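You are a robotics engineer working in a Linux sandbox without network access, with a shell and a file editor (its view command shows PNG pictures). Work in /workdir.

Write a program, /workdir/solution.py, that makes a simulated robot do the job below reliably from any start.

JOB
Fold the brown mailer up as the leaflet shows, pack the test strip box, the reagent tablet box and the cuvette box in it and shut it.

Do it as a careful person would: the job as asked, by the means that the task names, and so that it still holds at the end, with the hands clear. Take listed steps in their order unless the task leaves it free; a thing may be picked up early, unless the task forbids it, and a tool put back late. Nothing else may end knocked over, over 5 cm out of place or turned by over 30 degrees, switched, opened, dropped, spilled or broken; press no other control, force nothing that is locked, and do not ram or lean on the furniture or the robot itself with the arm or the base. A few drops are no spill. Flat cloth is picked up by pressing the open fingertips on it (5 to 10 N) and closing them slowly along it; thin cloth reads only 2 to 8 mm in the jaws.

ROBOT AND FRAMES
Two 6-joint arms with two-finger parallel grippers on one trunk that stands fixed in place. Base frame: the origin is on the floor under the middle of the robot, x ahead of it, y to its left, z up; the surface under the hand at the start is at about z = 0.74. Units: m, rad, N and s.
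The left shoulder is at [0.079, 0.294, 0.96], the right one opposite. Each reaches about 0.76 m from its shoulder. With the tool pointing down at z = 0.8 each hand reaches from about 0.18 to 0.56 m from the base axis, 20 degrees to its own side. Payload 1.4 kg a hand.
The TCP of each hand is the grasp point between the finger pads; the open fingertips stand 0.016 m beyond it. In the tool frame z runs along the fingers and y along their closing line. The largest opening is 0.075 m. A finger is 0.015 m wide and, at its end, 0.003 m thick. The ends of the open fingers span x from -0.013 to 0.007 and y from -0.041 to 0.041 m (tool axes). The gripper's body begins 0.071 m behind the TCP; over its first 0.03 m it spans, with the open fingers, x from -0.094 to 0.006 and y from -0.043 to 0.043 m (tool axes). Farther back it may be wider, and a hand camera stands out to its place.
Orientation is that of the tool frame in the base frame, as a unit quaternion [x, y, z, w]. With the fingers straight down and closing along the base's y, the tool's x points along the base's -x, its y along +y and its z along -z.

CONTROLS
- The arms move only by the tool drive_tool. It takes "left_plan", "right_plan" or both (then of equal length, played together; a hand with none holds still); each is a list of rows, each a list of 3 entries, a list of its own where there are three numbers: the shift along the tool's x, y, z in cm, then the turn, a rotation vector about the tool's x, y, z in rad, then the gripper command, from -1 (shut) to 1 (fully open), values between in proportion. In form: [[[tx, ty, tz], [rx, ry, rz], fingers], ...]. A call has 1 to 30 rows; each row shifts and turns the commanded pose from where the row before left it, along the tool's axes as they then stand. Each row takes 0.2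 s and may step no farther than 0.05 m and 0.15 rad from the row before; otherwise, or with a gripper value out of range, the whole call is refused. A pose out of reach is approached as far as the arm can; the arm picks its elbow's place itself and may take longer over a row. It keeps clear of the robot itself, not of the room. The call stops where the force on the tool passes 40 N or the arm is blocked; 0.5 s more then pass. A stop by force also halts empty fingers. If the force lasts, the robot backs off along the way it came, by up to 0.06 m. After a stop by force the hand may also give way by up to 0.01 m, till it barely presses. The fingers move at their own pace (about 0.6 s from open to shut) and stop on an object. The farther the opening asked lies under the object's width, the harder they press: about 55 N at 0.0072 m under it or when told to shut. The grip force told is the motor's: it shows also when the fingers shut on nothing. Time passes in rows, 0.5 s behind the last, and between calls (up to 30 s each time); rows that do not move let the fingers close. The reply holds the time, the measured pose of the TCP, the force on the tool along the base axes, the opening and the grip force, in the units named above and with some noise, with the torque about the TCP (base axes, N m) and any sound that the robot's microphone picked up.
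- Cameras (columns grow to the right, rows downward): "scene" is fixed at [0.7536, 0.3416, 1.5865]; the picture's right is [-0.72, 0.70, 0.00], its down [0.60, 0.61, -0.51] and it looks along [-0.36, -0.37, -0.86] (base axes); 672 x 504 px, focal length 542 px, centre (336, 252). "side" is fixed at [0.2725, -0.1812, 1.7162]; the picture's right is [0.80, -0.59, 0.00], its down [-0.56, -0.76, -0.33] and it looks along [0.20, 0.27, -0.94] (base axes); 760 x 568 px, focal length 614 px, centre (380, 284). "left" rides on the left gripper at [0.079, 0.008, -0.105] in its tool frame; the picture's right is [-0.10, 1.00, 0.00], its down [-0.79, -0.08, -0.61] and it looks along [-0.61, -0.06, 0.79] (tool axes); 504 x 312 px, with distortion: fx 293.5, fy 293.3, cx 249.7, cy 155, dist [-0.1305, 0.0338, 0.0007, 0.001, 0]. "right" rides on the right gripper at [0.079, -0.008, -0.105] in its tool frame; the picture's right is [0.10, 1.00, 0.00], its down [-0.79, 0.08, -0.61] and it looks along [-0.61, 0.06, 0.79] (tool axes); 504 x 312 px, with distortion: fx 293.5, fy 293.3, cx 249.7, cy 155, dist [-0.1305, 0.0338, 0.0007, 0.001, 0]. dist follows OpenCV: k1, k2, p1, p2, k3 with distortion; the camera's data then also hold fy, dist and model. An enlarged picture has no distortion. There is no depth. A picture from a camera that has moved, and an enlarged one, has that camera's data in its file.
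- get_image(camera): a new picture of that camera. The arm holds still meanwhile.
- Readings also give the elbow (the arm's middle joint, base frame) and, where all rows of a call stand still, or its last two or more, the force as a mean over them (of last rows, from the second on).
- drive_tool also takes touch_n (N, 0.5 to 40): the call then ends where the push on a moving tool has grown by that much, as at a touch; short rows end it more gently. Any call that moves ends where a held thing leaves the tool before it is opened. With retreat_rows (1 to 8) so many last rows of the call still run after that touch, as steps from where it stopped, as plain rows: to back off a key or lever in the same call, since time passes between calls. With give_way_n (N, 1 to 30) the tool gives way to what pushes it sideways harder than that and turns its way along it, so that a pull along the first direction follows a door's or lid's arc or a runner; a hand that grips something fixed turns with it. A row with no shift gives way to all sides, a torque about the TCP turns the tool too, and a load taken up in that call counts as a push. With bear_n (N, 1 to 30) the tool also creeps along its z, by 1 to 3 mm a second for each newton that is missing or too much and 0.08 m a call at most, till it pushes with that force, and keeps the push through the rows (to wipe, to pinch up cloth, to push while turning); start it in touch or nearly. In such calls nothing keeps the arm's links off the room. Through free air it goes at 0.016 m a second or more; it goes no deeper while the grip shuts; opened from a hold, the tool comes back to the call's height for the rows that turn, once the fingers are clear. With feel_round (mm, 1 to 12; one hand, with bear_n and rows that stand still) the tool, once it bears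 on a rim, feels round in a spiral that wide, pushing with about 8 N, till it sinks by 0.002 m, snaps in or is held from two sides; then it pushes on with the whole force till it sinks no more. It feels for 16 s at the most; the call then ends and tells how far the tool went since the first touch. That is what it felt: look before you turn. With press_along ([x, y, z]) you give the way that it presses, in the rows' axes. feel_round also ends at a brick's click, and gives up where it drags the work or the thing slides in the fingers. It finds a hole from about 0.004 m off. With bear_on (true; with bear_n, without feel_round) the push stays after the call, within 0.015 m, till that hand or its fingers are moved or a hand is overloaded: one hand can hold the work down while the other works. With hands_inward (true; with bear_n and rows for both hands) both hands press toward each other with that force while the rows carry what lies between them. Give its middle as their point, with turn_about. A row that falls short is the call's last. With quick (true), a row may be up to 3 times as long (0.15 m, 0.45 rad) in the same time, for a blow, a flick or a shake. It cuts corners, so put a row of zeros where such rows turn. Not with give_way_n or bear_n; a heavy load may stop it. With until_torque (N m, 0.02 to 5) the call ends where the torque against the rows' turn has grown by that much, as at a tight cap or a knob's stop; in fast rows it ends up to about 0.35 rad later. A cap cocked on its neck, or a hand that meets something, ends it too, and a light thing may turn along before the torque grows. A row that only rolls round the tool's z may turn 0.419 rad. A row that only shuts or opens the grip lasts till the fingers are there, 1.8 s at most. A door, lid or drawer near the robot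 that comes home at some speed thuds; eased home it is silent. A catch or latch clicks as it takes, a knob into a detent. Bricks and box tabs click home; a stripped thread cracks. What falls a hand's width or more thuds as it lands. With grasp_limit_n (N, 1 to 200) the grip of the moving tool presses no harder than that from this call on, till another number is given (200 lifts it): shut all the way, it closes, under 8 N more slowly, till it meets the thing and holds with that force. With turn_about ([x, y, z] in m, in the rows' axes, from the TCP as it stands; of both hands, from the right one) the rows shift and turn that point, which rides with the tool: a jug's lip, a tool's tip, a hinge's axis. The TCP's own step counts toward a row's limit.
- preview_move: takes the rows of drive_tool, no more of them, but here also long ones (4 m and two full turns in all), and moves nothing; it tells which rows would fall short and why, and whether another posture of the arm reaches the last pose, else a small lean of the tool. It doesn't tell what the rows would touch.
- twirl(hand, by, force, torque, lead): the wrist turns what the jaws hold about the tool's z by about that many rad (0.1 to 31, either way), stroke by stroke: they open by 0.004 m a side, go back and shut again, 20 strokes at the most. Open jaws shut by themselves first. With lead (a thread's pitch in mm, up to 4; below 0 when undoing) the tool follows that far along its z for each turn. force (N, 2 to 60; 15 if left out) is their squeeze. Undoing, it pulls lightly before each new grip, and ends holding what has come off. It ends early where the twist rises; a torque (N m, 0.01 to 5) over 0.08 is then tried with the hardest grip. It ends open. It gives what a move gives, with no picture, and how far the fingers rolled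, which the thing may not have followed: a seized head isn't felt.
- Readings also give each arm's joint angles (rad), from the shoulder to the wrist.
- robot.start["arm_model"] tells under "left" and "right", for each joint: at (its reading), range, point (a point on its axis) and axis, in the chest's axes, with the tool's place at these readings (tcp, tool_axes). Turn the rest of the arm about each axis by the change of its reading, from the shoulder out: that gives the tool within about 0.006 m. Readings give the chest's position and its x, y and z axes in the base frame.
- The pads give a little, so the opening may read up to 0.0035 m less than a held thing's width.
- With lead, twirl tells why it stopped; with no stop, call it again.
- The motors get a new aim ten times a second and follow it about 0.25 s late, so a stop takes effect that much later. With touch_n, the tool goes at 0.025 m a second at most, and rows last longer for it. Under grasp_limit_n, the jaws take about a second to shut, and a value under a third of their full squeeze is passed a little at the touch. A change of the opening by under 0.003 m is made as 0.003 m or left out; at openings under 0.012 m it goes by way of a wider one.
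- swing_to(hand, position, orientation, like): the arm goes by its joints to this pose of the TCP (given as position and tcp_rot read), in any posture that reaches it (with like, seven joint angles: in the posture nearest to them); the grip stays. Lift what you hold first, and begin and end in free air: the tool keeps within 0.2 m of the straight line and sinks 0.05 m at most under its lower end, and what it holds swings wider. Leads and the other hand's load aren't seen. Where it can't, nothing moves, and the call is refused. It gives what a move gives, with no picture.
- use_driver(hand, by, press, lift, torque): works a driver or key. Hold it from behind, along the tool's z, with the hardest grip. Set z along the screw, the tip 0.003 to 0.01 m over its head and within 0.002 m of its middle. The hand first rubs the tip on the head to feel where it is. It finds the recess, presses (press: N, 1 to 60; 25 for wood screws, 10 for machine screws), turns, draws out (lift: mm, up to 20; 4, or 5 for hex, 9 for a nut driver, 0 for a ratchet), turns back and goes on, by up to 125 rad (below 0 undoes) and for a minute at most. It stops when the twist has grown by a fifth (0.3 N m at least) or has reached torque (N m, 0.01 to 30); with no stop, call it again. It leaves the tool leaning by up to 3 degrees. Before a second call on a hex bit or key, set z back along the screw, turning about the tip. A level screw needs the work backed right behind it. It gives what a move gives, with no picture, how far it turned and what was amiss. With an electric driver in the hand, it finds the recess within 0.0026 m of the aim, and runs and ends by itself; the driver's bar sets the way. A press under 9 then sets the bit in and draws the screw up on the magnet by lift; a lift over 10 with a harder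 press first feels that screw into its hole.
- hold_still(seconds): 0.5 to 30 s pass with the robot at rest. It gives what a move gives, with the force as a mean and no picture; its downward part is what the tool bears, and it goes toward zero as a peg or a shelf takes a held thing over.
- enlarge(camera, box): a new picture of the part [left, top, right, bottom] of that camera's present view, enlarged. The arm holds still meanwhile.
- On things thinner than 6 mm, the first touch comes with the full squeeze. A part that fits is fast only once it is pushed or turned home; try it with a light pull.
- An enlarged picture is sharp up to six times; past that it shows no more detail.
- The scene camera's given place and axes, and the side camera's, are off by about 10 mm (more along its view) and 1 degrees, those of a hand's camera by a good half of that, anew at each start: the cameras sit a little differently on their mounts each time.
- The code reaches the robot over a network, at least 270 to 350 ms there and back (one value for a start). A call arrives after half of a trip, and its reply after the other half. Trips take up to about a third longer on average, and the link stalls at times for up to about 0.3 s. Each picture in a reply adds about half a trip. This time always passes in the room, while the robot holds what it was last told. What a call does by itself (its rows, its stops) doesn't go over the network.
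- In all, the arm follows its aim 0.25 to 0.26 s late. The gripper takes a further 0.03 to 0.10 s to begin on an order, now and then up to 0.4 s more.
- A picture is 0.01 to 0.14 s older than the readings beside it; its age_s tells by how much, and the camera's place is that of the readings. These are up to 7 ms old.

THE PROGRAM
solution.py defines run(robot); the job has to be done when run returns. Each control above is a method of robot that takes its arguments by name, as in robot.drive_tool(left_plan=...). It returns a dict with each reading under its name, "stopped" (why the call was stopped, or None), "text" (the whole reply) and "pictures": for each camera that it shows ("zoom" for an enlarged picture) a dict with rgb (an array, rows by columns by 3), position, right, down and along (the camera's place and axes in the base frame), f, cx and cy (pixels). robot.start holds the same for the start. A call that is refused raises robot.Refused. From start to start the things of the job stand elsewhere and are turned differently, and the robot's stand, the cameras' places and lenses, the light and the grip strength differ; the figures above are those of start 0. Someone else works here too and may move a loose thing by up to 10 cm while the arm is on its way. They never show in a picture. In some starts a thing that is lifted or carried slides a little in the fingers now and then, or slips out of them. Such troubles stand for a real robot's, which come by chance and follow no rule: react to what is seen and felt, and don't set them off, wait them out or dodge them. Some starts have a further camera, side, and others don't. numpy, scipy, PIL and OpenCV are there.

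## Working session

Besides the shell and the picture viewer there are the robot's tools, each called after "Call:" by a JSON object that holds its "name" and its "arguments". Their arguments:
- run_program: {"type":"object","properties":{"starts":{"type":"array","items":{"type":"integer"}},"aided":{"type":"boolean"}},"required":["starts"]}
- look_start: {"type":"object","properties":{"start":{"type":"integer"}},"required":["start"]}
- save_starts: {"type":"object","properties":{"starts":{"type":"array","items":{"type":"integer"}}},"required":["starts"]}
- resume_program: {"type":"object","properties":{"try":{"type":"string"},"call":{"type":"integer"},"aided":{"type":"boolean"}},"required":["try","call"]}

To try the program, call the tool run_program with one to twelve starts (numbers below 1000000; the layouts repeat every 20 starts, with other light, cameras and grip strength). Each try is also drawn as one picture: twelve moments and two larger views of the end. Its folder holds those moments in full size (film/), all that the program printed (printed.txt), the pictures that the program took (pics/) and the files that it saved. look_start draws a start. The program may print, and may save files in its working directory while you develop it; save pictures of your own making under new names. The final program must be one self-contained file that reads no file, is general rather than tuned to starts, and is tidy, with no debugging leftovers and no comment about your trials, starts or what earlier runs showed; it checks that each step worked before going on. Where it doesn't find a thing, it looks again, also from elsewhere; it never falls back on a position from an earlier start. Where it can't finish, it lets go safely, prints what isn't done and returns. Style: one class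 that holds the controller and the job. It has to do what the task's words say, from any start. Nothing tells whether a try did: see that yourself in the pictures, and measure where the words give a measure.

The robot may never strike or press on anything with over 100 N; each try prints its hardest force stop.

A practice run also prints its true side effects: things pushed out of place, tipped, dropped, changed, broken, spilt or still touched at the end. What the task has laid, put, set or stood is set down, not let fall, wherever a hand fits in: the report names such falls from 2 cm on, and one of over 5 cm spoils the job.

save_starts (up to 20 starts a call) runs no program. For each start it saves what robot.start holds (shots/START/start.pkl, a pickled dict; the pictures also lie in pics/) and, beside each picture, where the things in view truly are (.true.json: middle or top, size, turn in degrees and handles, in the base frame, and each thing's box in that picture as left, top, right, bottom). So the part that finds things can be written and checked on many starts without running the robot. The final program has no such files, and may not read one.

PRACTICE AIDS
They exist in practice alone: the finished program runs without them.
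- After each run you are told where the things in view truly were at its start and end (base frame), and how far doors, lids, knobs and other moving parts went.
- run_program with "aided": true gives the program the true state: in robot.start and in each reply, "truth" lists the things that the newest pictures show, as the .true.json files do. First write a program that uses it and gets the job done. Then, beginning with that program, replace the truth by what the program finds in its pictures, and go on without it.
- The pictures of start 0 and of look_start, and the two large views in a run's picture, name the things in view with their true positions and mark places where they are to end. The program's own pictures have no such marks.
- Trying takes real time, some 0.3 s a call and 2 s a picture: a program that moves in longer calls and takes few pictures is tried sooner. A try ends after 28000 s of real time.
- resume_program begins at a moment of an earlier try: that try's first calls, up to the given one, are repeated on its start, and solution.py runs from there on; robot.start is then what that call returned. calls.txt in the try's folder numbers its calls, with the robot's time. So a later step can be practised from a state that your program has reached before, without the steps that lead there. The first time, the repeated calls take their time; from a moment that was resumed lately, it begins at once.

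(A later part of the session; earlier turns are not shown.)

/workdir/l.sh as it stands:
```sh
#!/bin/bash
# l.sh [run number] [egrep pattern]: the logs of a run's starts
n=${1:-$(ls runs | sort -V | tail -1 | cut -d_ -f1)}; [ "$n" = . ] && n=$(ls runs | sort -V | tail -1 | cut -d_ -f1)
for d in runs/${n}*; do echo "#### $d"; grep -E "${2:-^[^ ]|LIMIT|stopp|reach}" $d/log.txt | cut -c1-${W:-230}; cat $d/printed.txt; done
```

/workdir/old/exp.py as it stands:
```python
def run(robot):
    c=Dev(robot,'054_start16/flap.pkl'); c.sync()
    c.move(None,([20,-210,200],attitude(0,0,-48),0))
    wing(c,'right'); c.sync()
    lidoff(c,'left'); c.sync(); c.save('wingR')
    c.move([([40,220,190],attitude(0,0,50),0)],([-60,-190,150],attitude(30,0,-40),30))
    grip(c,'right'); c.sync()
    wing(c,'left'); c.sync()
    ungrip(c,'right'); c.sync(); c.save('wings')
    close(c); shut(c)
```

```bash
cd /workdir && cat p1_geom.py; cat dev.py; cat exp.py
```

```text
"""Folds a roll-end mailer from its flat blank, packs three small boxes in it and shuts it.

Lengths are in mm and angles in degrees. The mailer's own frame has its origin on the table under
the middle of the floor panel, u toward the lid, v to the left and z up.
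"""
import contextlib
import itertools
from functools import partial

import cv2
import numpy as np
from scipy.optimize import least_squares
from scipy.spatial.transform import Rotation

HANDS = ('left', 'right')
SIDE = {'left': 1, 'right': -1}
TABLE = 740.0
CARD = 3.0
TIP = 16.0
OPEN = 75.0
JOINTS = [0, 1, 3, 4, 5, 6]
U, V, Z = np.eye(3)
OTHER = {'left': 'right', 'right': 'left'}
BOXES = {'test strip box': (70, 42, 17), 'reagent tablet box': (66, 40, 18), 'cuvette box': (56, 44, 17)}
BASE = np.zeros(3)  # the place of the robot's own frame
PARKED = 430.0  # boxes wait this far to the side, clear of the folding
ROBOT_FRONT = 172.0  # the hands stay ahead of this x, clear of the robot's frame

# An arm's errors: joint offsets, turn and shift of its mount, turn and shift of its camera (rad, mm).
USUAL_ERRORS = np.r_[0, 0.018, 0, 0, 0, 0, 0, -0.0165, 0, 0, 0, -2.5, np.zeros(6)]
ERROR_SPREAD = np.r_[0.015, 0.008, 0.006, 0.06, 0.06, 0.05, 0.006, 0.006, 0.004, 18, 12, 3, [0.008] * 3, [4] * 3]
WRIST_STOP, ELBOW_STOP = 1.45, 0.55  # rad; the wrist bends no more than this, and the elbow no less
WRIST_SAG = (7e-5, 6e-5)  # rad per mm that the hand's weight hangs off the two wrist joints
JOINT_STIFFNESS = np.array([300, 400, 250, 17, 15, 11]) * 1000.0  # N mm per rad
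CAMERA = np.array([79, 8, -105])  # on the left hand, from its TCP
FINGER_ENDS = np.array([[5.1, 39.8, 15.5], [5.1, -39.8, 15.5]])  # as the hand's camera sees them
HAND_CORNERS = np.array([(x, k * y, z) for k in (1, -1) for x, y, z in (
    (-94, 55, -58), (100, 20, -116), (100, 20, -150), (-44, 60, -200))], float)  # from the fingertips

# Postures of the left hand for taking pictures: the fingertips' place, then heading and leans.
CALIBRATION = [((-40, 130, 160), (0, 0, 0)), ((0, 170, 70), (0, 0, 25)), ((110, 130, 60), (0, -20, 15)),
               ((30, 170, 80), (-90, 0, 0)), ((0, 125, 100), (45, 0, 10)), ((-50, 125, 70), (-20, -12, 0))]
OVERVIEW = [((300, 200, 230), (0, 0, 10)), ((400, 130, 200), (0, -15, 10)), ((300, 350, 230), (-60, 0, 10))]
SEARCH = [((385, 250, 210), (-90, -10, 0)), ((385, 380, 210), (-90, -10, 0)), ((370, 500, 210), (-70, -10, -12)),
          ((400, 400, 200), (0, -15, 0))]
WATCH = [((-30, 160, 170), (0, -10, 20)), ((10, 170, 170), (-90, -10, 10)), ((-40, 190, 110), (-45, 0, 15))]

# The way of the finger that rolls a side wall: v, z, the leans, the opening and the push along v and z.
SIDE_ROLL = [(205, 9, -10, 56, 0, 0, 0), (198, 30, -12, 56, 0, -0.5, 1.5), (183, 56, -16, 56, 0, -1, 1.5),
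             (160, 82, -20, 56, 30, -1.5, 1), (132, 98, -24, 56, 58, -2, 0.5), (104, 103, -28, 56, 60, -2.5, 0),
             (85, 98, -28, 56, 60, -5.3, -1), (75, 89, -28, 54, 54, -4.5, -3.5), (70, 75, -28, 35, 46, -2.5, -6),
             (69, 61, -28, 18, 42, 0, -7.5), (61, 46, -28, 5, 46, 2, -6), (55, 28, -28, 0, 48, 3, -5),
             (56, 20, -28, 0, 46, 3, -3)]

# The way of the fingers that tuck the flap in: the angles of lid and flap, how far down the flap
# the finger bears, the lean and the push along u and z.
TUCK = [(47, 74, 22, -4, 0, -3), (50, 82, 26, -12, 1, -3.5), (52, 95, 30, -20, 2.5, -4), (53, 108, 32, -25, 4, -4.5),
        (54, 120, 32, -25, 4.7, -4.8), (59, 119, 31, -25, 4.7, -4.8), (64, 115, 27, -25, 5, -5),
        (69, 110, 22, -25, 5, -5)]


def blank_panels():
    """Name -> (parent, point on the crease, crease axis, outline) for every panel of the blank.

    The floor's own crease stands for the whole mailer rocking on the foot of its back wall.
    """
    def both(half):
        return half + [(u, -v) for u, v in half[::-1]]

    panels = {
        'floor': (None, (54, 0), V, both([(-54, 98), (54, 98)])),
        'front': ('floor', (-54, 0), V, both([(-54, 95), (-114.5, 95)])),
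        'back': ('floor', (54, 0), -V, both([(54, 95), (115, 95)])),
        'lid': ('back', (115, 0), -V, both([(115, 87), (220, 87)])),
        'flap': ('lid', (220, 0), -V, both([(220, 82), (253, 82), (263, 79), (271, 71), (273.7, 61)]))}
    ear = [(57, 95), (57.3, 140.5), (61, 144), (97.5, 144), (112.5, 120), (112.5, 95)]
    for hand, k in SIDE.items():
        for name, parent, crease, outline in (
                ('front ear', 'front', 95, [(-u, v) for u, v in ear]),
                ('back ear', 'back', 95, ear),
                ('outer', 'floor', 98.3, [(-55, 98.3), (-55, 159.4), (55, 159.4), (55, 98.3)]),
                ('top', hand + ' outer', 159.4, [(-51.5, 159.4), (-51.5, 166), (51.5, 166), (51.5, 159.4)]),
                ('inner', hand + ' top', 166, [(-51.5, 166), (-47.7, 224.5), (47.7, 224.5), (51.5, 166)]),
                ('front tab', hand + ' inner', 224.5, [(-38.5, 224.5), (-36.5, 228), (-20.5, 228), (-18, 224.5)]),
                ('back tab', hand + ' inner', 224.5, [(38.5, 224.5), (36.5, 228), (20.5, 228), (18, 224.5)]),
                ('wing', 'lid', 87, [(117.5, 87), (121, 102), (129, 114), (143, 127), (162, 138.5),
                                     (195, 138.5), (212, 87)])):
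            panels[f'{hand} {name}'] = (parent, (0, k * crease), k * U, [(u, k * v) for u, v in outline])
    return panels


PANELS = blank_panels()


def turn(vector):
    """The rotation matrix of a rotation vector in rad."""
    return cv2.Rodrigues(np.asarray(vector, float))[0]


def turn_vector(matrix):
    return Rotation.from_matrix(matrix).as_rotvec()


def about(axis, degrees):
    return turn(np.asarray(axis, float) * np.radians(degrees))


def cos_sin(degrees):
    return np.cos(np.radians(degrees)), np.sin(np.radians(degrees))


def attitude(heading, lean_u=0, lean_v=0):
    """A tool orientation: the fingers flare toward heading, and the wrist leans toward u and v."""
    return about(V, lean_u) @ about(U, -lean_v) @ about(Z, heading) @ np.diag([-1.0, 1.0, -1.0])


def stance(hand, tip, angles, opening=None, push=None):
    """A station as given for the left hand, and its mirror image for the right one."""
    mirror = np.array([1, SIDE[hand], 1])
    return (mirror * tip, attitude(*np.multiply(angles, [SIDE[hand], 1, SIDE[hand]])), opening,
            None if push is None else mirror * push)


def shifted(station, shift):
    return (station[0] + shift, *station[1:3])


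def backed(station, distance):
    return shifted(station, -distance * station[1][:, 2])


def closing_line(tool, toward):
    """The direction from the middle of the jaws to the finger that lies toward this side."""
    return tool[:, 1] * np.sign(tool[:, 1] @ toward)


def frame_of(place):
    """Rotation and origin of a thing that lies on the table at (x, y, yaw)."""
    return about(Z, place[2]), np.array([place[0], place[1], TABLE])


def panel_frames(folds):
    """Rotation and shift of each panel in the mailer's frame, given the angles of the creases."""
    frames = {}
    for name, (parent, point, axis, _) in PANELS.items():
        rot, shift = frames.get(parent, (np.eye(3), np.zeros(3)))
        if folds.get(name):
            bend, pivot = about(axis, folds[name]), np.array([*point, CARD / 2])
            rot, shift = rot @ bend, shift + rot @ (pivot - bend @ pivot)
        frames[name] = rot, shift
    return frames


def on_panel(name, point, folds):
    """Where a point of the flat blank is with these folds, and which way its panel's inside faces."""
    rot, shift = panel_frames(folds)[name]
    return rot @ point + shift, rot[:, 2]


def chain(arm, joints):
    """TCP, tool axes, joint points and joint axes of the nominal arm at these joint angles."""
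    rot, shift, points, axes = np.eye(3), np.zeros(3), [], []
    for point, axis, angle in zip(arm['points'], arm['axes'], joints - arm['at']):
        points.append(rot @ point + shift)
        axes.append(rot @ axis)
        step = turn(axis * angle)
        rot, shift = rot @ step, shift + rot @ (point - step @ point)
    return rot @ arm['tcp'] + shift, rot @ arm['tool'], np.array(points), np.array(axes)


def true_chain(arm, joints, errors):
    """Like chain, with the arm's errors: six joint offsets, then the turn and shift of its mount."""
    tcp, tool, points, axes = chain(arm, joints)
    hand = tcp + tool @ [-35, 0, -85]
    sag = np.zeros(6)
    for j in (3, 4):
        sag[j] = WRIST_SAG[j - 3] * np.cross(hand - points[j], -Z) @ axes[j]
    tcp, tool, points, axes = chain(arm, joints + errors[:6] + sag)
    rot, foot = turn(errors[6:9]), arm['points'][0]
    shift = foot - rot @ foot + errors[9:12]
    return rot @ tcp + shift, rot @ tool, points @ rot.T + shift, axes @ rot.T


def solve_joints(forward, tcp, tool, joints):
    """The joint angles near the given ones at which forward() gives this pose, and the miss in mm."""
    for _ in range(40):
        at, rot, points, axes = forward(joints)
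        miss = np.r_[tcp - at, 200 * turn_vector(tool @ rot.T)]
        if np.linalg.norm(miss) < 0.02:
            break
        slope = np.r_[np.cross(axes, at - points).T, 200 * axes.T]
        step = np.linalg.solve(slope.T @ slope + 10 * np.eye(6), slope.T @ miss)
        joints = joints + step * min(1, 0.4 / np.abs(step).max())
    return joints, np.linalg.norm(miss)


def rows_between(starts, ends, step, spin):
    """The (TCP, attitude) of both hands, row by row, as their fingertips go straight from starts to ends."""
    tips = {hand: [tcp + TIP * tool[:, 2] for tcp, tool in (starts[hand], ends[hand])] for hand in HANDS}
    turns = {hand: turn_vector(starts[hand][1].T @ ends[hand][1]) for hand in HANDS}
    count = int(np.ceil(max(0.5, *(np.linalg.norm(b - a) / step for a, b in tips.values()),
                            *(np.degrees(np.linalg.norm(vector)) / spin for vector in turns.values()))))
    for share in np.arange(1, count + 1) / count:
        tools = {hand: starts[hand][1] @ turn(share * turns[hand]) for hand in HANDS}
        yield {hand: (a + share * (b - a) - TIP * tools[hand][:, 2], tools[hand]) for hand, (a, b) in tips.items()}


def within_limits(arm, tcp, tool, joints, wrist_stop):
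    """The pose, leant about the fingertips if the wrist or the elbow would reach its end, and its joints."""
    tip = tcp + TIP * tool[:, 2]
    for _ in range(15):
        solved = solve_joints(partial(chain, arm), tcp, tool, joints)[0]
        excess = max(solved[3] - wrist_stop, 0.5 * (ELBOW_STOP - solved[2]))
        if excess < 0.005:
            break
        tool = turn(-0.4 * min(excess, 0.2) * chain(arm, solved)[3][3]) @ tool
        tcp = tip - TIP * tool[:, 2]
    return (tcp, tool), solved


def nominal_arm(model, chest):
    axes = np.array(model['axis'])[JOINTS]
    return {'at': np.array(model['at'])[JOINTS], 'range': np.array(model['range'])[JOINTS],
            'axes': axes / np.linalg.norm(axes, axis=1, keepdims=True),
            'points': (np.array(model['point'])[JOINTS] + chest) * 1000,
            'tcp': (np.array(model['tcp']) + chest) * 1000,
            'tool': Rotation.from_matrix(np.array(model['tool_axes']).T).as_matrix()}


# ======== development only
import pickle, time, os, sys, glob, traceback
np.set_printoptions(precision=1,suppress=True,linewidth=220)
LOG=open('log.txt','w');T0=time.time()
def log(*a): LOG.write(' '.join(map(str,a))+'\n'); LOG.flush()
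NM={'front wall':'front','back wall':'back','lid':'lid','tuck flap':'flap'}
for _h in HANDS: NM.update({f'{_h} front ear':f'{_h} front ear',f'{_h} back ear':f'{_h} back ear',f'{_h} outer wall':f'{_h} outer',f'{_h} wall top':f'{_h} top',f'{_h} inner wall':f'{_h} inner',f'{_h} lid wing':f'{_h} wing'})
def short(n): return ''.join(w[0] for w in n.split()) if ' ' in n else n
class Spy:
    def __init__(s,robot,n=0,truth={}): s.r=robot; s.start=robot.start; s.Refused=robot.Refused; s.n=n; s.truth={**truth,**{t['name']:t for t in robot.start.get('truth',[])}}
    def __getattr__(s,k):
        def f(**kw):
            s.n+=1; r=getattr(s.r,k)(**kw)
            s.truth.update({t['name']:t for t in r.get('truth') or []})
            return r
        return f
_fb=find_boxes
def find_boxes(view,name):
    R=_fb(view,name); t=DEV.tbox(name)
    if sys._getframe(1).f_code.co_name=='close_look' or sys._getframe(2).f_code.co_name=='close_look':
        log(f'B #{DEV.robot.n} {short(name)}',*[f'{r[0]:.2f} {r[1]} err {None if t is None else np.r_[(r[1]-t)[:2],((r[1]-t)[2]+90)%180-90]}' for r in R if r[0]>.4]); DEV.dump('box',dict(views=[view],name=name,truth=t))
    elif name=='cuvette box': DEV.dump('far',dict(views=[view],truth={b:DEV.tbox(b) for b in BOXES}))
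    return R
class Dev(MailerPacker):
    TRUTH=False; DUMP=True; BLIND=False
    def survey(s,*a,**k):
        if not s.BLIND: return super().survey(*a,**k)
        s.place=s.tplace(); s.folds.update(s.tfolds()); s.folds['floor']*=s.folds['back']<30; s.last.update(U=0,V=0,TH=0)
    def __init__(s,robot,ck=None):
        global DEV; DEV=s
        if ck:
            if isinstance(ck,tuple):
                fh=open(f'/workdir/runs/{ck[0]}/states.pkl','rb'); d=None
                try:
                    while 1:
                        e=pickle.load(fh)
                        if e['calls']==ck[1]: d=e
                except EOFError: pass
            else: d=pickle.load(open('/workdir/runs/'+ck+'.pkl','rb'))
            s.__dict__.update(d); s.robot=Spy(robot,d['calls'],d.get('truth',{})); s.reading={**s.reading,**robot.start}
        else: super().__init__(Spy(robot)); s.bias=np.zeros(3); s.next=0
        s.last={}; s.views=[]; s.__dict__.setdefault('clicks',0)
    def save(s,name):
        d={k:v for k,v in s.__dict__.items() if k not in('robot','views')}; d['calls']=s.robot.n; d['truth']=s.robot.truth; d['reading']={k:v for k,v in s.reading.items() if k!='pictures'}
        pickle.dump(d,open(name+'.pkl','ab' if name=='states' else 'wb'))
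    def dump(s,kind,d):
        if s.DUMP:
            d['views']=[{k:(cv2.imencode('.png',x)[1] if k=='rgb' else x) for k,x in v.items() if k not in('brown','hidden')} for v in d['views']]
            pickle.dump(d,open(f'{kind}_{s.robot.n:03d}_{len(glob.glob(kind+"_*")):03d}.pkl','wb'))
    def tbox(s,name):
        t=s.robot.truth.get(name)
        if t: return np.array([t['centre'][0]*1000,t['centre'][1]*1000,(t['yaw']+90+180)%360-180])+s.bias
    def tplace(s): return s.tbox('brown mailer')
    def tfolds(s): return {NM[n[13:]]:t['now'] for n,t in s.robot.truth.items() if 'now' in t}|({'floor':s.robot.truth['brown mailer']['tilt']} if s.robot.truth else {})
    def state(s):
        if s.tplace() is None or s.place is None: return ''
        t=s.robot.truth['brown mailer']; st={**s.tfolds(),**dict(zip(('U','V','TH'),s.in_mailer_frame(s.tplace())))}
        o=' '.join(f'{short(k)}={v:.0f}' for k,v in st.items() if abs(v-s.last.get(k,0))>1.2); s.last.update({k:v for k,v in st.items() if abs(v-s.last.get(k,0))>1.2}); return o
    def move(s,left=None,right=None,**kw):
        try: super().move(left,right,**kw)
        finally:
            f=sys._getframe(1)
            while f.f_code.co_name in('drive','sweep','look_from','rest','guide'): f=f.f_back
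            o=f"  #{s.robot.n} {f.f_code.co_name}:{f.f_lineno}"
            for h,w in zip(HANDS,(left,right)):
                if w is not None:
                    w=w[-1] if isinstance(w,list) else w; p=s.pose(h,kw.get('place'))[0]
                    o+=f" |{h[0]} {p.round().astype(int)} e{p-w[0]} F{np.round(s.reading[h+'_wrist_force']).astype(int)} g{s.gap(h):.1f}"
            ex=[l[:60]+l[60:][-70:] for l in s.reading['text'].split('\n') if not (l.startswith(('left_','right_','time','chest','stops so')) or 'joints allow' in l)]
            log(o,*ex,'>',s.state()); s.save('states')
    def wait(s,seconds): super().wait(seconds); log(f'  #{s.robot.n} wait >',s.state()); s.save('states')
    def let_go(s): log('X let_go',repr(sys.exc_info()[1])); super().let_go()
    def solve_errors(s,shots):
        p=s.place; c=super().solve_errors(shots)
        if s.tplace() is not None: s.bias=s.bias+s.place-s.tplace()
        log(f'C cost {c:.1f} shots {len(shots)} coarse {p} -> {s.place} bias {s.bias}'); return c
    def is_packed(s,name):
        sh=[round(float(share_inside(v,name,s.place)),2) for v in s.views]; t=s.tbox(name); t=None if t is None else s.in_mailer_frame(t)
        log('B inside',short(name),*sh,'true',t,s.robot.truth.get(name,{}).get('tilt'))
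        return super().is_packed(name)
    def search(s):
        r=super().search(); log('B search',{short(k):(len(v),v[:1]) for k,v in r.items()}); return r
    def estimate(s,views,creases):
        p,f=s.place.copy(),dict(s.folds); s.dump('sv',dict(views=views,place=p,folds=f,creases=creases,tplace=s.tplace(),tfolds=s.tfolds())); t0=time.time()
        if not super().estimate(views,creases):
            log('X estimate failed')
            if not s.TRUTH: return False
        tf=s.tfolds()
        log(f'S #{s.robot.n} {s.place} err {None if s.tplace() is None else s.place-s.tplace()}',' '.join(f'{short(k)}={v:.0f}'+(f'({s.folds[k]:.0f})' if abs(s.folds[k]-v)>2.5 else '') for k,v in tf.items() if abs(v)>2.5 or abs(s.folds[k])>2.5) if tf else {short(k):round(v) for k,v in s.folds.items() if abs(v)>2})
        if s.TRUTH: s.place=s.tplace(); s.folds.update(tf); s.folds['floor']*=s.folds['back']<30
        s.last.update(U=0,V=0,TH=0); s.save('states'); return True
    def go(s,last=99):
        for i,(text,step) in enumerate(list(s.steps())):
            if s.next<=i<=last:
                log(f'== {i} {text}{s.free_depth if i==1 else str()}: call {s.robot.n} t {s.reading["time"]:.0f} real {time.time()-T0:.0f}'); s.next=i; s.save(f'ck{i}')
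                try: step()
                except (Trouble,s.robot.Refused) as e: log('X FAILED',text,repr(e)); return
                except Exception: log('X',traceback.format_exc()); return
        s.next=last+1; s.save(f'ck{last+1}'); log(f'== end: call {s.robot.n} t {s.reading["time"]:.0f} real {time.time()-T0:.0f}')
        for b in BOXES:
            if s.tbox(b) is not None: log('E',b,s.in_mailer_frame(s.tbox(b)),s.robot.truth[b]['centre'][2],s.robot.truth[b]['tilt'])
def run(robot):
    Dev(robot).go()
```

```bash
cd /workdir && cat p2_vision.py
```

```text
def rim_samples(spacing=4.0):
    """For each panel, points along the top and bottom of its outline and the outline's direction."""
    samples = {}
    for name, panel in PANELS.items():
        corners = np.array(panel[3], float)
        points, ways = [], []
        for a, b in zip(corners, np.roll(corners, -1, 0)):
            length = np.linalg.norm(b - a)
            count = max(1, round(length / spacing))
            for k in range(count):
                for z in (0, CARD):
                    points.append([*(a + (b - a) * (k + 0.5) / count), z])
                    ways.append([*((b - a) / length), 0])
        solid = np.array([[*corner, z] for corner in corners for z in (0, CARD)])
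        samples[name] = np.array(points), np.array(ways), solid
    return samples


RIMS = rim_samples()


def to_pixels(view, points):
    """Pixels of points that are given in the camera's own axes."""
    xy = points[:, :2] / np.maximum(points[:, 2:], 1e-3)
    if view.get('dist') is not None:
        k1, k2, p1, p2 = view['dist'][:4]
        r2 = np.minimum((xy ** 2).sum(1, keepdims=True), 1.6)
        x, y = xy[:, :1], xy[:, 1:]
        xy = xy * (1 + k1 * r2 + k2 * r2 * r2) + np.c_[2 * p1 * x * y + p2 * (r2 + 2 * x * x),
                                                       p1 * (r2 + 2 * y * y) + 2 * p2 * x * y]
    return xy * [view['f'], view.get('fy', view['f'])] + [view['cx'], view['cy']]


def project(view, points):
    return to_pixels(view, (np.atleast_2d(points) - view['eye']) @ view['rot'].T)


def nudged(view, change):
    """The view with its camera turned about a point in front of it, and shifted."""
    rot = turn(change[:3]) @ view['rot']
    pivot = view['eye'] + view['depth'] * view['rot'][2]
    return {**view, 'rot': rot, 'eye': pivot - rot.T @ (view['depth'] * Z + change[3:])}


def sample(image, pixels):
    pixels = pixels.astype(np.float32)
    return cv2.remap(image, pixels[..., 0], pixels[..., 1], cv2.INTER_LINEAR, borderMode=cv2.BORDER_CONSTANT)


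def own_fingers(rgb):
    """Where a hand camera's picture shows the dark gripper it rides on."""
    light = cv2.GaussianBlur(rgb.max(2).astype(np.float32), (0, 0), 1)
    dark = (light < 0.22 * np.percentile(light, 85)).astype(np.uint8)
    dark[:100] = 0
    dark[-3:] = 1
    labels = cv2.connectedComponents(dark)[1]
    return cv2.dilate((labels == labels[-1, 0]).astype(np.uint8), np.ones((7, 7))) > 0


def brownness(rgb):
    """1 on brown card, -1 on the blue table and about 0 on grey things, in light and in shadow."""
    smooth = cv2.GaussianBlur(rgb.astype(np.float32), (0, 0), 0.7)
    red, blue, light = smooth[..., 0], smooth[..., 2], smooth.mean(2)
    hue = (red - blue) / (red + blue + 12)
    lit = light > 0.8 * np.percentile(light, 60)
    card, table = hue[lit & (hue > 0.08)], hue[lit & (hue < -0.08)]
    high = np.median(card) if len(card) > 200 else 0.22
    low = np.median(table) if len(table) > 200 else -0.22
    return np.clip((hue - (high + low) / 2) / (0.3 * (high - low)), -1, 1).astype(np.float32)


def box_colour(view, name, leeway):
    """Where a view has the colour of this box, judged against the colour of the table."""
    logs = np.log(cv2.GaussianBlur(view['rgb'].astype(np.float32), (0, 0), 0.7) + 8)
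    table = logs[(view['brown'] < -0.5) & (view['rgb'].max(2) < 225)]
    table = table if len(table) > 200 else logs.reshape(-1, 3)
    logs -= np.median(table[table[:, 1] >= np.median(table[:, 1])], 0)
    warmth, redness, light = logs[..., 0] - logs[..., 2], logs[..., 0] - logs[..., 1], logs.mean(2)
    shade = np.maximum(-light, 0)
    if name == 'test strip box':
        mask = redness > 0.47 + 0.18 * shade - leeway
    elif name == 'reagent tablet box':
        mask = warmth < -0.22 - 0.36 * shade + leeway
    else:
        mask = warmth > np.clip(0.26 - 0.3 * light, 0.18, 0.3) - 0.7 * leeway
        mask &= (warmth < 0.55 + 0.3 * shade) & (shade < 1.2)
    mask = cv2.morphologyEx((mask & (view['hidden'] == 0)).astype(np.uint8), cv2.MORPH_OPEN, np.ones((2, 2)))
    gaps = 3 if name == 'cuvette box' else 7  # the print breaks the coloured boxes up
    mask = cv2.morphologyEx(mask, cv2.MORPH_CLOSE, np.ones((gaps, gaps)))
    return cv2.morphologyEx(mask, cv2.MORPH_OPEN, np.ones((5, 5)))


def find_boxes(view, name):
    """Score (1 at best) and place of each patch of a view that may be this box, lying flat."""
    length, width, height = BOXES[name]
    foot = height * (0.7 if name == 'cuvette box' else 0.4)
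    corners = np.array([(u * length / 2, v * width / 2, z) for u in (1, -1) for v in (1, -1) for z in (foot, height)])

    def outline(place):
        rot, origin = frame_of(place)
        return cv2.convexHull(project(view, corners @ rot.T + origin).astype(np.float32))

    def overlap(place):
        model = outline(place)
        both = cv2.intersectConvexConvex(model, patch)[0]
        return both / (cv2.contourArea(model) + cv2.contourArea(patch) - both)

    found = []
    masks = [box_colour(view, name, leeway) for leeway in (0, 0.1, -0.1)]
    for contour in sum((tuple(cv2.findContours(mask, cv2.RETR_EXTERNAL, cv2.CHAIN_APPROX_SIMPLE)[0])
                        for mask in masks), ()):
        patch = cv2.convexHull(contour.astype(np.float32))
        if cv2.contourArea(contour) < max(120, 0.55 * cv2.contourArea(patch)):
            continue
        middle = on_level(view, (patch.min(0) + patch.max(0)).ravel() / 2, (foot + height) / 2)
        if not (100 < middle[0] < 800 and abs(middle[1]) < 620):
            continue
        place = max((np.r_[middle, yaw] for yaw in range(-90, 90, 10)), key=overlap)
        for step in (4, 2, 2, 1, 1, 0.5):
            for unit in np.eye(3):
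                place = max((place + k * step * unit for k in (0, -1, 1, -2, 2)), key=overlap)
        found.append((overlap(place), place))
    return distinct(found)


def distinct(found):
    """Of scored places, the best of each that lie close together; the best of all first."""
    kept = []
    for score, place in sorted(found, key=lambda item: -item[0]):
        if all(np.linalg.norm((place - other)[:2]) > 30 for _, other in kept):
            kept.append((score, place))
    return kept


def share_inside(view, name, place):
    """What share of this box's top a view shows between the mailer's walls."""
    rot, origin = frame_of(place)
    points = np.array([(u, v, 20) for u in range(-48, 49, 2) for v in range(-86, 87, 2)]) @ rot.T + origin
    return 4 * sample(box_colour(view, name, 0.05), project(view, points)[None]).sum() / np.prod(BOXES[name][:2])


def on_level(view, pixel, height):
    """The x and y at which a pixel's ray comes down to this height over the table."""
    ray = Z.copy()
    for _ in range(12):
        ray[:2] += (pixel - to_pixels(view, ray[None])[0]) / view['f']
    ray = ray @ view['rot']
    return (view['eye'] + ray * (TABLE + height - view['eye'][2]) / min(ray[2], -1e-3))[:2]


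def from_above(view, xs, ys):
    """A view's brownness, laid out on a grid on the table; 0 where unseen."""
    points = np.stack([*np.meshgrid(xs, ys, indexing='ij'), np.full((len(xs), len(ys)), TABLE)], -1)
    seen = (points.reshape(-1, 3) - view['eye']) @ view['rot'].T
    pixels = np.where(seen[:, 2:] > 20, to_pixels(view, seen), -9)
    return sample(view['brown'], pixels.reshape(len(xs), len(ys), 2))


def footprint(place, xs, ys):
    """Which cells of a grid on the table the flat blank covers."""
    mask = np.zeros((len(xs), len(ys)), np.uint8)
    for panel in PANELS.values():
        corners = np.array(panel[3]) @ about(Z, place[2])[:2, :2].T + place[:2]
        cells = (corners - [xs[0], ys[0]])[:, ::-1] / (xs[1] - xs[0])
        cv2.fillConvexPoly(mask, np.round(cells * 16).astype(np.int32), 1, shift=4)
    return mask


def find_blank(views):
    """The score (1 at best) and place at which the flat blank covers card and has table around it."""
    xs, ys, around = np.arange(0, 900, 6.0), np.arange(-600, 600, 6.0), np.arange(-318, 319, 6.0)
    charts = np.array([from_above(view, xs, ys) for view in views])
    chart = (charts.sum(0) / (np.abs(charts).sum(0) + 0.2)).astype(np.float32)
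    best = -1, None
    for yaw in range(-180, 180, 4):
        inside = footprint(np.array([0, 0, yaw]), around, around)
        ring = cv2.dilate(inside, np.ones((9, 9))) - inside
        score = cv2.filter2D(chart, -1, (inside / inside.sum() - ring / ring.sum()) / 2,
                             borderType=cv2.BORDER_CONSTANT)
        row, col = np.unravel_index(score.argmax(), score.shape)
        if score[row, col] > best[0]:
            best = score[row, col], np.array([xs[row], ys[col], yaw])
    return best


def free_depth(views, place):
    """Up to which x the table is free behind the flat blank."""
    xs, ys = np.arange(place[0], 900, 4.0), np.arange(-90, 90, 4.0)
    table = np.any([from_above(view, xs, ys) < -0.5 for view in views], 0)
    free = (table | (cv2.dilate(footprint(place, xs, ys), np.ones((7, 7))) > 0)).mean(1) > 0.5
    return xs[np.argmin(np.r_[free[:-1], False])]


def against_table(view, depth):
    """The view, with brown counting as card only where the free table lies behind it."""
    points = np.array([(x, y, TABLE) for x in np.linspace(150, depth, 12) for y in np.linspace(-550, 550, 23)])
    seen = (points - view['eye']) @ view['rot'].T
    pixels = np.clip(to_pixels(view, seen[seen[:, 2] > 15]), -2e4, 2e4).astype(np.int32)
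    table = cv2.fillConvexPoly(np.zeros_like(view['brown']), cv2.convexHull(pixels), 1)
    return {**view, 'brown': np.minimum(view['brown'], table)}


def placed_frames(place, folds):
    rot, origin = frame_of(place)
    return {name: (rot @ r, rot @ t + origin) for name, (r, t) in panel_frames(folds).items()}


def silhouette(view, frames):
    """The mailer's outline in a view: panel numbers, points in their panels, pixels, outward normals."""
    height, width = view['rgb'].shape[:2]
    mask = np.zeros((height * 4, width * 4), np.uint8)
    parts = []
    for number, (name, (points, ways, solid)) in enumerate(RIMS.items()):
        rot = view['rot'] @ frames[name][0]
        shift = view['rot'] @ (frames[name][1] - view['eye'])
        seen = points @ rot.T + shift
        hull = np.r_[seen, solid @ rot.T + shift]
        hull = hull[hull[:, 2] > 15]
        if len(hull) > 2:
            corners = np.clip((to_pixels(view, hull) + 0.5) * 4, -2e4, 2e4).astype(np.int32)
            cv2.fillConvexPoly(mask, cv2.convexHull(corners), 1)
        parts.append((np.full(len(points), number), points, seen, seen + 0.5 * ways @ rot.T))
    numbers, points, seen, ahead = map(np.concatenate, zip(*parts))
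    pixels = to_pixels(view, seen)
    along = to_pixels(view, ahead) - pixels
    normals = along[:, ::-1] * [1, -1] / (np.linalg.norm(along, axis=1, keepdims=True) + 1e-9)

    def covered(distance):
        return sample(mask, ((pixels + normals * distance + 0.5) * 4 - 0.5)[None])[0] > 0

    normals[covered(2) & ~covered(-2)] *= -1
    keep = (seen[:, 2] > 20) & (pixels > 5).all(1) & (pixels < [width - 6, height - 6]).all(1)
    keep &= ~covered(0.7) & ~covered(3) & ~covered(5) & covered(-2) & covered(-5)
    return numbers[keep], points[keep], pixels[keep], normals[keep]


def covered_card(views, place, folds):
    """How many more pixels of card than of table the mailer would cover in the views."""
    solids = [RIMS[name][2] @ rot.T + shift for name, (rot, shift) in placed_frames(place, folds).items()]
    corners, ends, total = np.concatenate(solids), np.cumsum([len(solid) for solid in solids])[:-1], 0
    for view in views:
        seen = (corners - view['eye']) @ view['rot'].T
        pixels = np.clip(to_pixels(view, seen) * 8, -2e5, 2e5).astype(np.int32)
        brown = view['brown'][::2, ::2]
        mask = np.zeros(brown.shape, np.uint8)
        for panel, ahead in zip(np.split(pixels, ends), np.split(seen[:, 2] > 15, ends)):
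            if ahead.sum() > 2:
                cv2.fillConvexPoly(mask, cv2.convexHull(panel[ahead]), 1, shift=4)
        total += 4 * brown[mask > 0].sum()
    return total


def rough_fit(views, place, folds, creases=()):
    """Tries the creases' angles and the place, one at a time, for what covers the card best."""
    def state(x):
        return place + x[:3], {**folds, **{name: folds.get(name, 0) + x[3 + k] for k, name in enumerate(creases)}}

    def score(x):
        return covered_card(views, *state(x)) - len(views) * (4 * np.abs(x[:3]).sum() + np.abs(x[3:]).sum())

    x = np.zeros(3 + len(creases))
    for step in (8, 4, 2):
        for k, unit in enumerate(np.eye(len(x))):
            if k < 3:
                changes = np.arange(-4, 5) * step * (0.4 if k == 2 else 1)
            else:
                now = folds.get(creases[k - 3], 0) + x[k]
                changes = np.r_[0, np.arange(-40, 125, 2 * step) - now]
            x = max((x + change * unit for change in changes), key=score)
    return state(x)


def wide_fit(views, place, folds):
    """The place, within a hand's breadth of this one, at which the mailer covers the card best."""
    changes = itertools.product(range(-120, 121, 30), range(-120, 121, 30), range(-30, 31, 15))
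    return max((place + change for change in changes), key=lambda moved: covered_card(views, moved, folds))


def card_edges(brown, pixels, normals, reach):
    """How far along each normal the card gives way to the table, and where it clearly does."""
    steps = np.arange(-reach - 4, reach + 4.1, 0.5)
    profile = sample(brown, pixels[:, None] + normals[:, None] * steps[None, :, None])
    sums = np.cumsum(np.pad(profile, ((0, 0), (1, 0))), 1)
    at, rows = np.arange(8, len(steps) - 8), np.arange(len(pixels))
    inside, outside = (sums[:, at] - sums[:, at - 8]) / 8, (sums[:, at + 1] - sums[:, at + 9]) / 8
    score = np.where((inside > 0.35) & (outside > 0.35), inside + outside - 0.3 * (steps[at] / reach) ** 2, -9)
    best = score.argmax(1)
    near = profile[rows[:, None], at[best][:, None] + np.arange(-3, 4)]
    return steps[at[best]] + 0.25 * near.sum(1), score[rows, best] > 0.8


def fit_mailer(views, place, folds, place_doubt, fold_doubts=None, camera_doubt=(0.2, 0.7), reach=30):
    """Moves the mailer, its creases and the cameras, each within its doubt, till the outline fits."""
    names = list(fold_doubts or {})
    doubt = np.r_[place_doubt, [fold_doubts[name] for name in names],
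                  np.tile(np.repeat([np.radians(camera_doubt[0]), camera_doubt[1]], 3), len(views))]
    first = 3 + len(names)

    def state(z):
        x = z * doubt
        bent = {**folds, **{name: folds.get(name, 0) + x[3 + k] for k, name in enumerate(names)}}
        return place + x[:3], bent, [nudged(view, x[first + 6 * k:][:6]) for k, view in enumerate(views)]

    def misses(z):
        where, bent, cameras = state(z)
        rots, shifts = map(np.array, zip(*placed_frames(where, bent).values()))
        return np.concatenate([
            ((project(camera, np.einsum('nij,nj->ni', rots[numbers], points) + shifts[numbers]) - found)
             * normals).sum(1) for camera, (numbers, points, found, normals) in zip(cameras, matches)])

    z = np.zeros(len(doubt))
    for span in [s for s in (48, 36, 24, 16, 10, 6) if s <= reach * 1.2] + [4, 3, 3]:
        where, bent, cameras = state(z)
        frames, matches, expected = placed_frames(where, bent), [], 0
        for camera in cameras:
            numbers, points, pixels, normals = silhouette(camera, frames)
            if len(pixels):
                offset, clear = card_edges(camera['brown'], pixels, normals, span)
                expected += (sample(camera['hidden'], pixels[None]) == 0).sum()
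            else:
                offset, clear = np.zeros(0), np.zeros(0, bool)
            matches.append((numbers[clear], points[clear], (pixels + normals * offset[:, None])[clear],
                            normals[clear]))
        if sum(len(match[0]) for match in matches) < 12:
            return None
        miss = misses(z)
        slope = np.stack([(misses(z + 1e-3 * e) - miss) / 1e-3 for e in np.eye(len(z))], 1)
        for k in range(5):
            scale = max(span / (3 + 1.5 * k), 0.7)
            weight = 0.25 / (scale ** 2 + miss ** 2)
            information = slope.T @ (slope * weight[:, None]) + np.eye(len(z))
            step = -np.linalg.solve(information, slope.T @ (weight * miss) + z)
            z, miss = z + step, miss + slope @ step
    where, bent, cameras = state(z)
    return {'place': where, 'folds': bent, 'views': cameras, 'count': (np.abs(miss) < 1.5).sum(), 'expected': expected,
            'spread': np.linalg.inv(information) * np.outer(doubt, doubt)}


def fingertip_pixel(light, guess):
    """The end of the dark finger that points up near this pixel."""
    col, row = np.round(guess).astype(int)
    window = cv2.resize(light[row - 30:row + 30, col - 28:col + 28], None, fx=4, fy=4,
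                        interpolation=cv2.INTER_CUBIC)
    dark = window < (np.percentile(window, 5) + np.median(window[:100])) / 2
    _, labels, stats, _ = cv2.connectedComponentsWithStats(dark.astype(np.uint8))
    finger = labels == 1 + stats[1:, cv2.CC_STAT_AREA].argmax()
    top = min(np.argmax(finger.sum(1) >= 8), len(finger) - 13)
    return np.array([(np.flatnonzero(finger[top + 12]).mean() + 0.5) / 4 + col - 28.5, top / 4 + row - 30.5])
```

```bash
cd /workdir && W=200 ./l.sh 076_start49 . | sed -n '1,400p' | awk '/== 2/{f=1} f' | head -130
```

```text
== 2 prise the back wall up: call 67 t 107 real 291
  #68 drag:1070 |l [377 125   1] e[-2.   5.2 -1.2] F[-4  3  9] g0.0 |r [ 373 -126    0] e[-6.3 -5.5 -1.8] F[-5  0  9] g0.0 > U=25 V=-15 TH=5
  #69 drag:1072 |l [379 120  50] e[ 0.1  0.1 -1.5] F[-1  1 -2] g0.0 |r [ 377 -121   52] e[-1.6 -0.5 -0.5] F[ 1  1 -2] g0.0 > 
  #70 survey:870 |l [-30 160 170] e[ 0.3 -0.3  0.1] F[ 0  0 -2] g75.0 |r [ -30 -161  169] e[-0.1 -1.3 -0.7] F[ 0 -1 -2] g74.7 > U=-4 V=5 TH=-1
  #73 survey:870 |l [  9 170 171] e[-1.1  0.2  0.7] F[ 2 -1  0] g75.0 |r [   9 -170  170] e[-0.5  0.   0.3] F[-1 -1  0] g74.7 > 
  #76 survey:870 |l [-40 191 111] e[-0.1  0.5  1.1] F[-1  0  0] g75.0 |r [ -40 -192  110] e[ 0.2 -1.6  0.3] F[0 1 1] g74.7 > 
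S #80 [294.4   5.2  -1.6] err [-0.6  0.1 -0.2] 
  #81 prise:1099 |l [ 83 103  14] e[-0.2 -0.8  2. ] F[0 0 2] g63.9 |r [-15 -96  46] e[ 0.1 -0.7  0.6] F[-2 -1  2] g0.0 > 
  #82 prise:1100 |r [-15 -73  -1] e[-0.1 -2.8 -2.5] F[-1 -2 12] g0.0 > 
  #83 prise:1101 |l [ 82 102  -4] e[-1.4 -1.6 -4.3] F[ 0 -1 24] g63.9 > 
  #84 prise:1102 |l [ 84 103  -4] e[-0.2 -0.8 -4.2] F[ 2 -1 24] g56.4 > 
  #85 prise:1106 |l [ 84 102  -1] e[-0.7 -2.3 -4.3] F[ 2 -1 25] g55.2 > back=5
  #86 prise:1106 |l [ 82 102   0] e[-1.6 -2.4 -5.3] F[ 2  0 22] g54.2 > back=9
  #87 prise:1106 |l [ 81 103   2] e[-2.9 -1.2 -6.2] F[ 2 -1 21] g54.2 > back=14
  #88 prise:1106 |l [ 79 103   4] e[-3.6 -1.3 -6.3] F[ 4  0 21] g54.2 > back=19
  #89 prise:1106 |l [ 77 103   6] e[-4.1 -0.5 -7.2] F[ 3  0 23] g54.2 > back=24
  #90 prise:1106 |l [ 75 104   9] e[-4.8 -0.1 -7.2] F[ 3  0 21] g54.2 > back=30
  #91 prise:1106 |l [ 73 104  11] e[-4.8 -0.3 -7.9] F[ 4  0 22] g54.2 > back=36
  #92 prise:1106 |l [ 73 104  11] e[-4.8 -0.3 -8. ] F[ 4  0 22] g54.2 > 
  #93 prise:1106 |l [ 73 104  11] e[-4.8 -0.3 -8. ] F[ 4 -1 22] g54.2 > 
  #94 prise:1106 |l [ 78 103   8] e[-3.9 -1.1 -5.8] F[ 2  0 20] g54.2 > back=25
  #95 prise:1106 |l [ 82 103   4] e[-1.1 -1.1 -4.6] F[ 1  0 22] g54.2 > lbe=1 back=15
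  #96 prise:1108 |l [ 72 106  56] e[-0.5  2.1 -0.8] F[ 0  1 -2] g61.4 > 
  #97 prise:1109 |r [-14 -95  44] e[ 0.7 -0.  -1.2] F[ 3  1 -3] g0.0 > floor=14 U=3
  #98 survey:870 |l [-29 161 169] e[ 1.1  0.9 -1.3] F[-3 -1 -2] g75.0 |r [ -31 -160  170] e[-1.1 -0.1  0. ] F[0 2 0] g74.7 > 
  #101 survey:870 |l [ 10 170 169] e[-0.  -0.4 -0.7] F[2 0 0] g75.0 |r [  10 -170  170] e[-0.3  0.   0.1] F[1 0 1] g74.7 > 
  #104 survey:870 |l [-40 192 111] e[0.4 1.7 0.6] F[ 2 -1  0] g75.0 |r [ -40 -191  110] e[-0.5 -1.3  0.1] F[1 1 0] g74.7 > 
S #108 [295.2   5.1  -1.8] err [-1.9 -0.  -0.3] back=14 floor=14
== 3 lift the back wall: call 108 t 170 real 446
  #109 lift_back:1127 |l [140 190  88] e[ 0.1  0.3 -1.6] F[-6  0  0] g30.1 |r [-21 -55  43] e[-1.4  0.1  0.7] F[ 0 -1  3] g0.0 > U=2
  #110 lift_back:1128 |l [188 152  31] e[ 1.  -0.6 -0.9] F[1 0 1] g30.1 |r [-10 -37  -2] e[-4.9 -6.8 -4.1] F[-4 -3 24] g0.0 > back=13 floor=0
  #111 lift_back:1129 |l [186 117  32] e[-1.4  0.3 -0.3] F[ 4  2 -3] g30.1 > 
  #112 lift_back:1130 |l [ 10 116 132] e[-1.8 -0.8 -1.3] F[3 3 0] g30.1 > back=96 lw=28 lid=8
  #113 wait > 
  #114 lift_back:1132 |l [133 177 116] e[ 0.1 -0.6  0.5] F[-2 -1  1] g30.1 > back=50 lw=13 lid=1
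  #115 lift_back:1133 |r [-20 -55  42] e[-0.6 -0.  -0.2] F[ 2  1 -2] g0.0 > 
  #116 survey:870 |l [-30 160 170] e[-0.3 -0.1  0.3] F[ 0  0 -2] g75.0 |r [ -29 -160  170] e[0.6 0.1 0.2] F[-1  0 -1] g74.7 > 
  #119 survey:870 |l [  9 169 168] e[-0.9 -0.7 -1.5] F[ 1  0 -1] g75.0 |r [   9 -169  170] e[-0.5  0.8 -0.4] F[1 0 1] g74.7 > 
  #122 survey:870 |l [-40 189 110] e[ 0.  -1.3  0.1] F[-1  0  2] g75.0 |r [ -40 -191  111] e[ 0.3 -1.2  0.8] F[0 0 1] g74.7 > 
S #126 [296.5   6.5  -2. ] err [-0.6  0.5  0.4] back=49 lw=13
== 4 prise the front wall up: call 126 t 208 real 530
  #127 drag:1070 |l [332 141   0] e[-16.1   5.7  -1.8] F[-7  2 14] g0.0 |r [ 331 -140    0] e[-17.2  -5.   -2. ] F[-7 -2 14] g0.0 > U=42 V=-4 TH=2
  #128 drag:1072 |l [349 135  53] e[ 0.9 -0.1  1.1] F[ 1  0 -2] g0.0 |r [ 348 -135   51] e[-0.4  0.4 -0.7] F[-1  0 -2] g0.0 > U=52
  #129 survey:870 |l [-29 159 170] e[ 0.6 -0.8 -0.2] F[2 0 0] g75.0 |r [ -30 -162  168] e[-0.2 -1.9 -1.9] F[ 0  1 -2] g75.0 > U=-10 V=0 TH=-0
  #132 survey:870 |l [ 10 170 170] e[-0.4 -0.1  0.1] F[ 4 -1  1] g75.0 |r [   9 -171  169] e[-0.6 -0.5 -0.9] F[3 0 0] g75.0 > 
  #135 survey:870 |l [-40 189 112] e[ 0.4 -0.6  1.7] F[1 0 1] g75.0 |r [ -41 -191  111] e[-0.6 -1.3  1.4] F[0 0 1] g75.0 > 
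S #139 [348.1   0.8  -0.6] err [-0.   0.7 -0.1] back=49(45) lw=13
  #140 prise:1099 |l [-84 103  13] e[-0.5 -1.1  0.4] F[0 0 2] g63.9 |r [-15 -96  46] e[ 0.4 -0.9  0.4] F[ 0 -1  2] g0.0 > back=46
  #141 prise:1100 |r [-16 -73   0] e[-1.3 -3.4 -2.4] F[-3 -1 12] g0.0 > 
  #142 prise:1101 |l [-88 103  -3] e[-4.2 -1.4 -3.3] F[-2  0 25] g63.9 > 
  #143 prise:1102 |l [-90 103  -4] e[-5.7 -1.2 -3.9] F[ 2  0 23] g54.2 > 
  #144 prise:1106 |l [-89 102  -2] e[-4.3 -1.5 -4.7] F[-2  0 19] g54.2 > front=3
  #145 prise:1106 |l [-88 102   1] e[-3.7 -1.6 -4.8] F[-3  0 20] g54.2 > front=8
  #146 prise:1106 |l [-87 102   3] e[-3.4 -1.7 -5.1] F[-4 -2 21] g53.9 > front=13
  #147 prise:1106 |l [-86 102   6] e[-3.2 -2.  -5.1] F[-4  1 20] g53.9 > lfe=-1 front=17
  #148 prise:1106 |l [-84 102   8] e[-2.7 -2.1 -5.3] F[-6  1 20] g53.9 > front=23
  #149 prise:1106 |l [-82 102  11] e[-2.2 -1.8 -5.5] F[-6  2 20] g53.9 > front=29
  #150 prise:1106 |l [-80 102  13] e[-1.7 -1.7 -5.7] F[-5  2 18] g53.9 > lfe=-3 front=35
  #151 prise:1106 |l [-80 102  13] e[-1.6 -1.7 -5.7] F[-4  0 20] g53.9 > 
  #152 prise:1106 |l [-80 102  13] e[-1.6 -1.7 -5.7] F[-3  1 19] g53.9 > 
  #153 prise:1106 |l [-84 102   9] e[-2.4 -1.9 -4.7] F[ 0 -3 20] g53.9 > lfe=-2 front=24
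  #154 prise:1106 |l [-88 101   4] e[-4.  -2.6 -4.2] F[ 2 -2 20] g53.9 > front=13
  #155 prise:1108 |l [-75 104  54] e[-2.6 -0.  -2.8] F[-1  0 -7] g61.1 > rbe=9 ro=14 back=15 lo=-14 lfe=-11 rfe=12 floor=14 U=8 V=1 TH=-4
  #156 prise:1109 |r [-15 -93  44] e[ 0.4  2.2 -1. ] F[ 2 -1 -2] g0.0 > rbe=2 ro=7 rt=2 back=25 lo=-11 ri=2 lfe=-9 rfe=1 front=12 floor=11
  #157 survey:870 |l [-33 159 170] e[-3.5 -0.6 -0.4] F[ 1 -1  0] g75.0 |r [ -30 -159  170] e[-0.4  0.6 -0.1] F[-2  1 -2] g75.0 > ro=0 back=56 lo=-0 lfe=-20 front=16 floor=66 U=83 V=175 TH=68
  #160 survey:870 |l [ 10 170 169] e[-0.3 -0.1 -1.1] F[2 0 0] g75.0 |r [   9 -170  169] e[-1.2  0.2 -0.5] F[2 0 1] g75.0 > back=33 lfe=-4 lid=-0 front=15 floor=26 U=20 V=123 TH=51
  #163 survey:870 |l [-40 190 111] e[-0.2  0.2  0.5] F[ 0 -1  2] g75.0 |r [ -39 -190  111] e[ 0.6 -0.3  1.3] F[-1  0  0] g75.0 > 
X estimate failed
  #168 survey:870 |l [385 249 209] e[ 0.3 -0.7 -1.4] F[-1  0 -2] g75.0 |r [ 385 -250  210] e[ 0.1  0.  -0.2] F[ 0  0 -1] g75.0 > rw=1
  #171 survey:870 |l [383 379 209] e[-1.8 -1.3 -0.8] F[1 1 0] g75.0 |r [ 384 -382  211] e[-0.6 -2.3  1.3] F[3 0 2] g75.0 > 
X estimate failed
X FAILED prise the front wall up Interrupted('the mailer is not where it was')
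```

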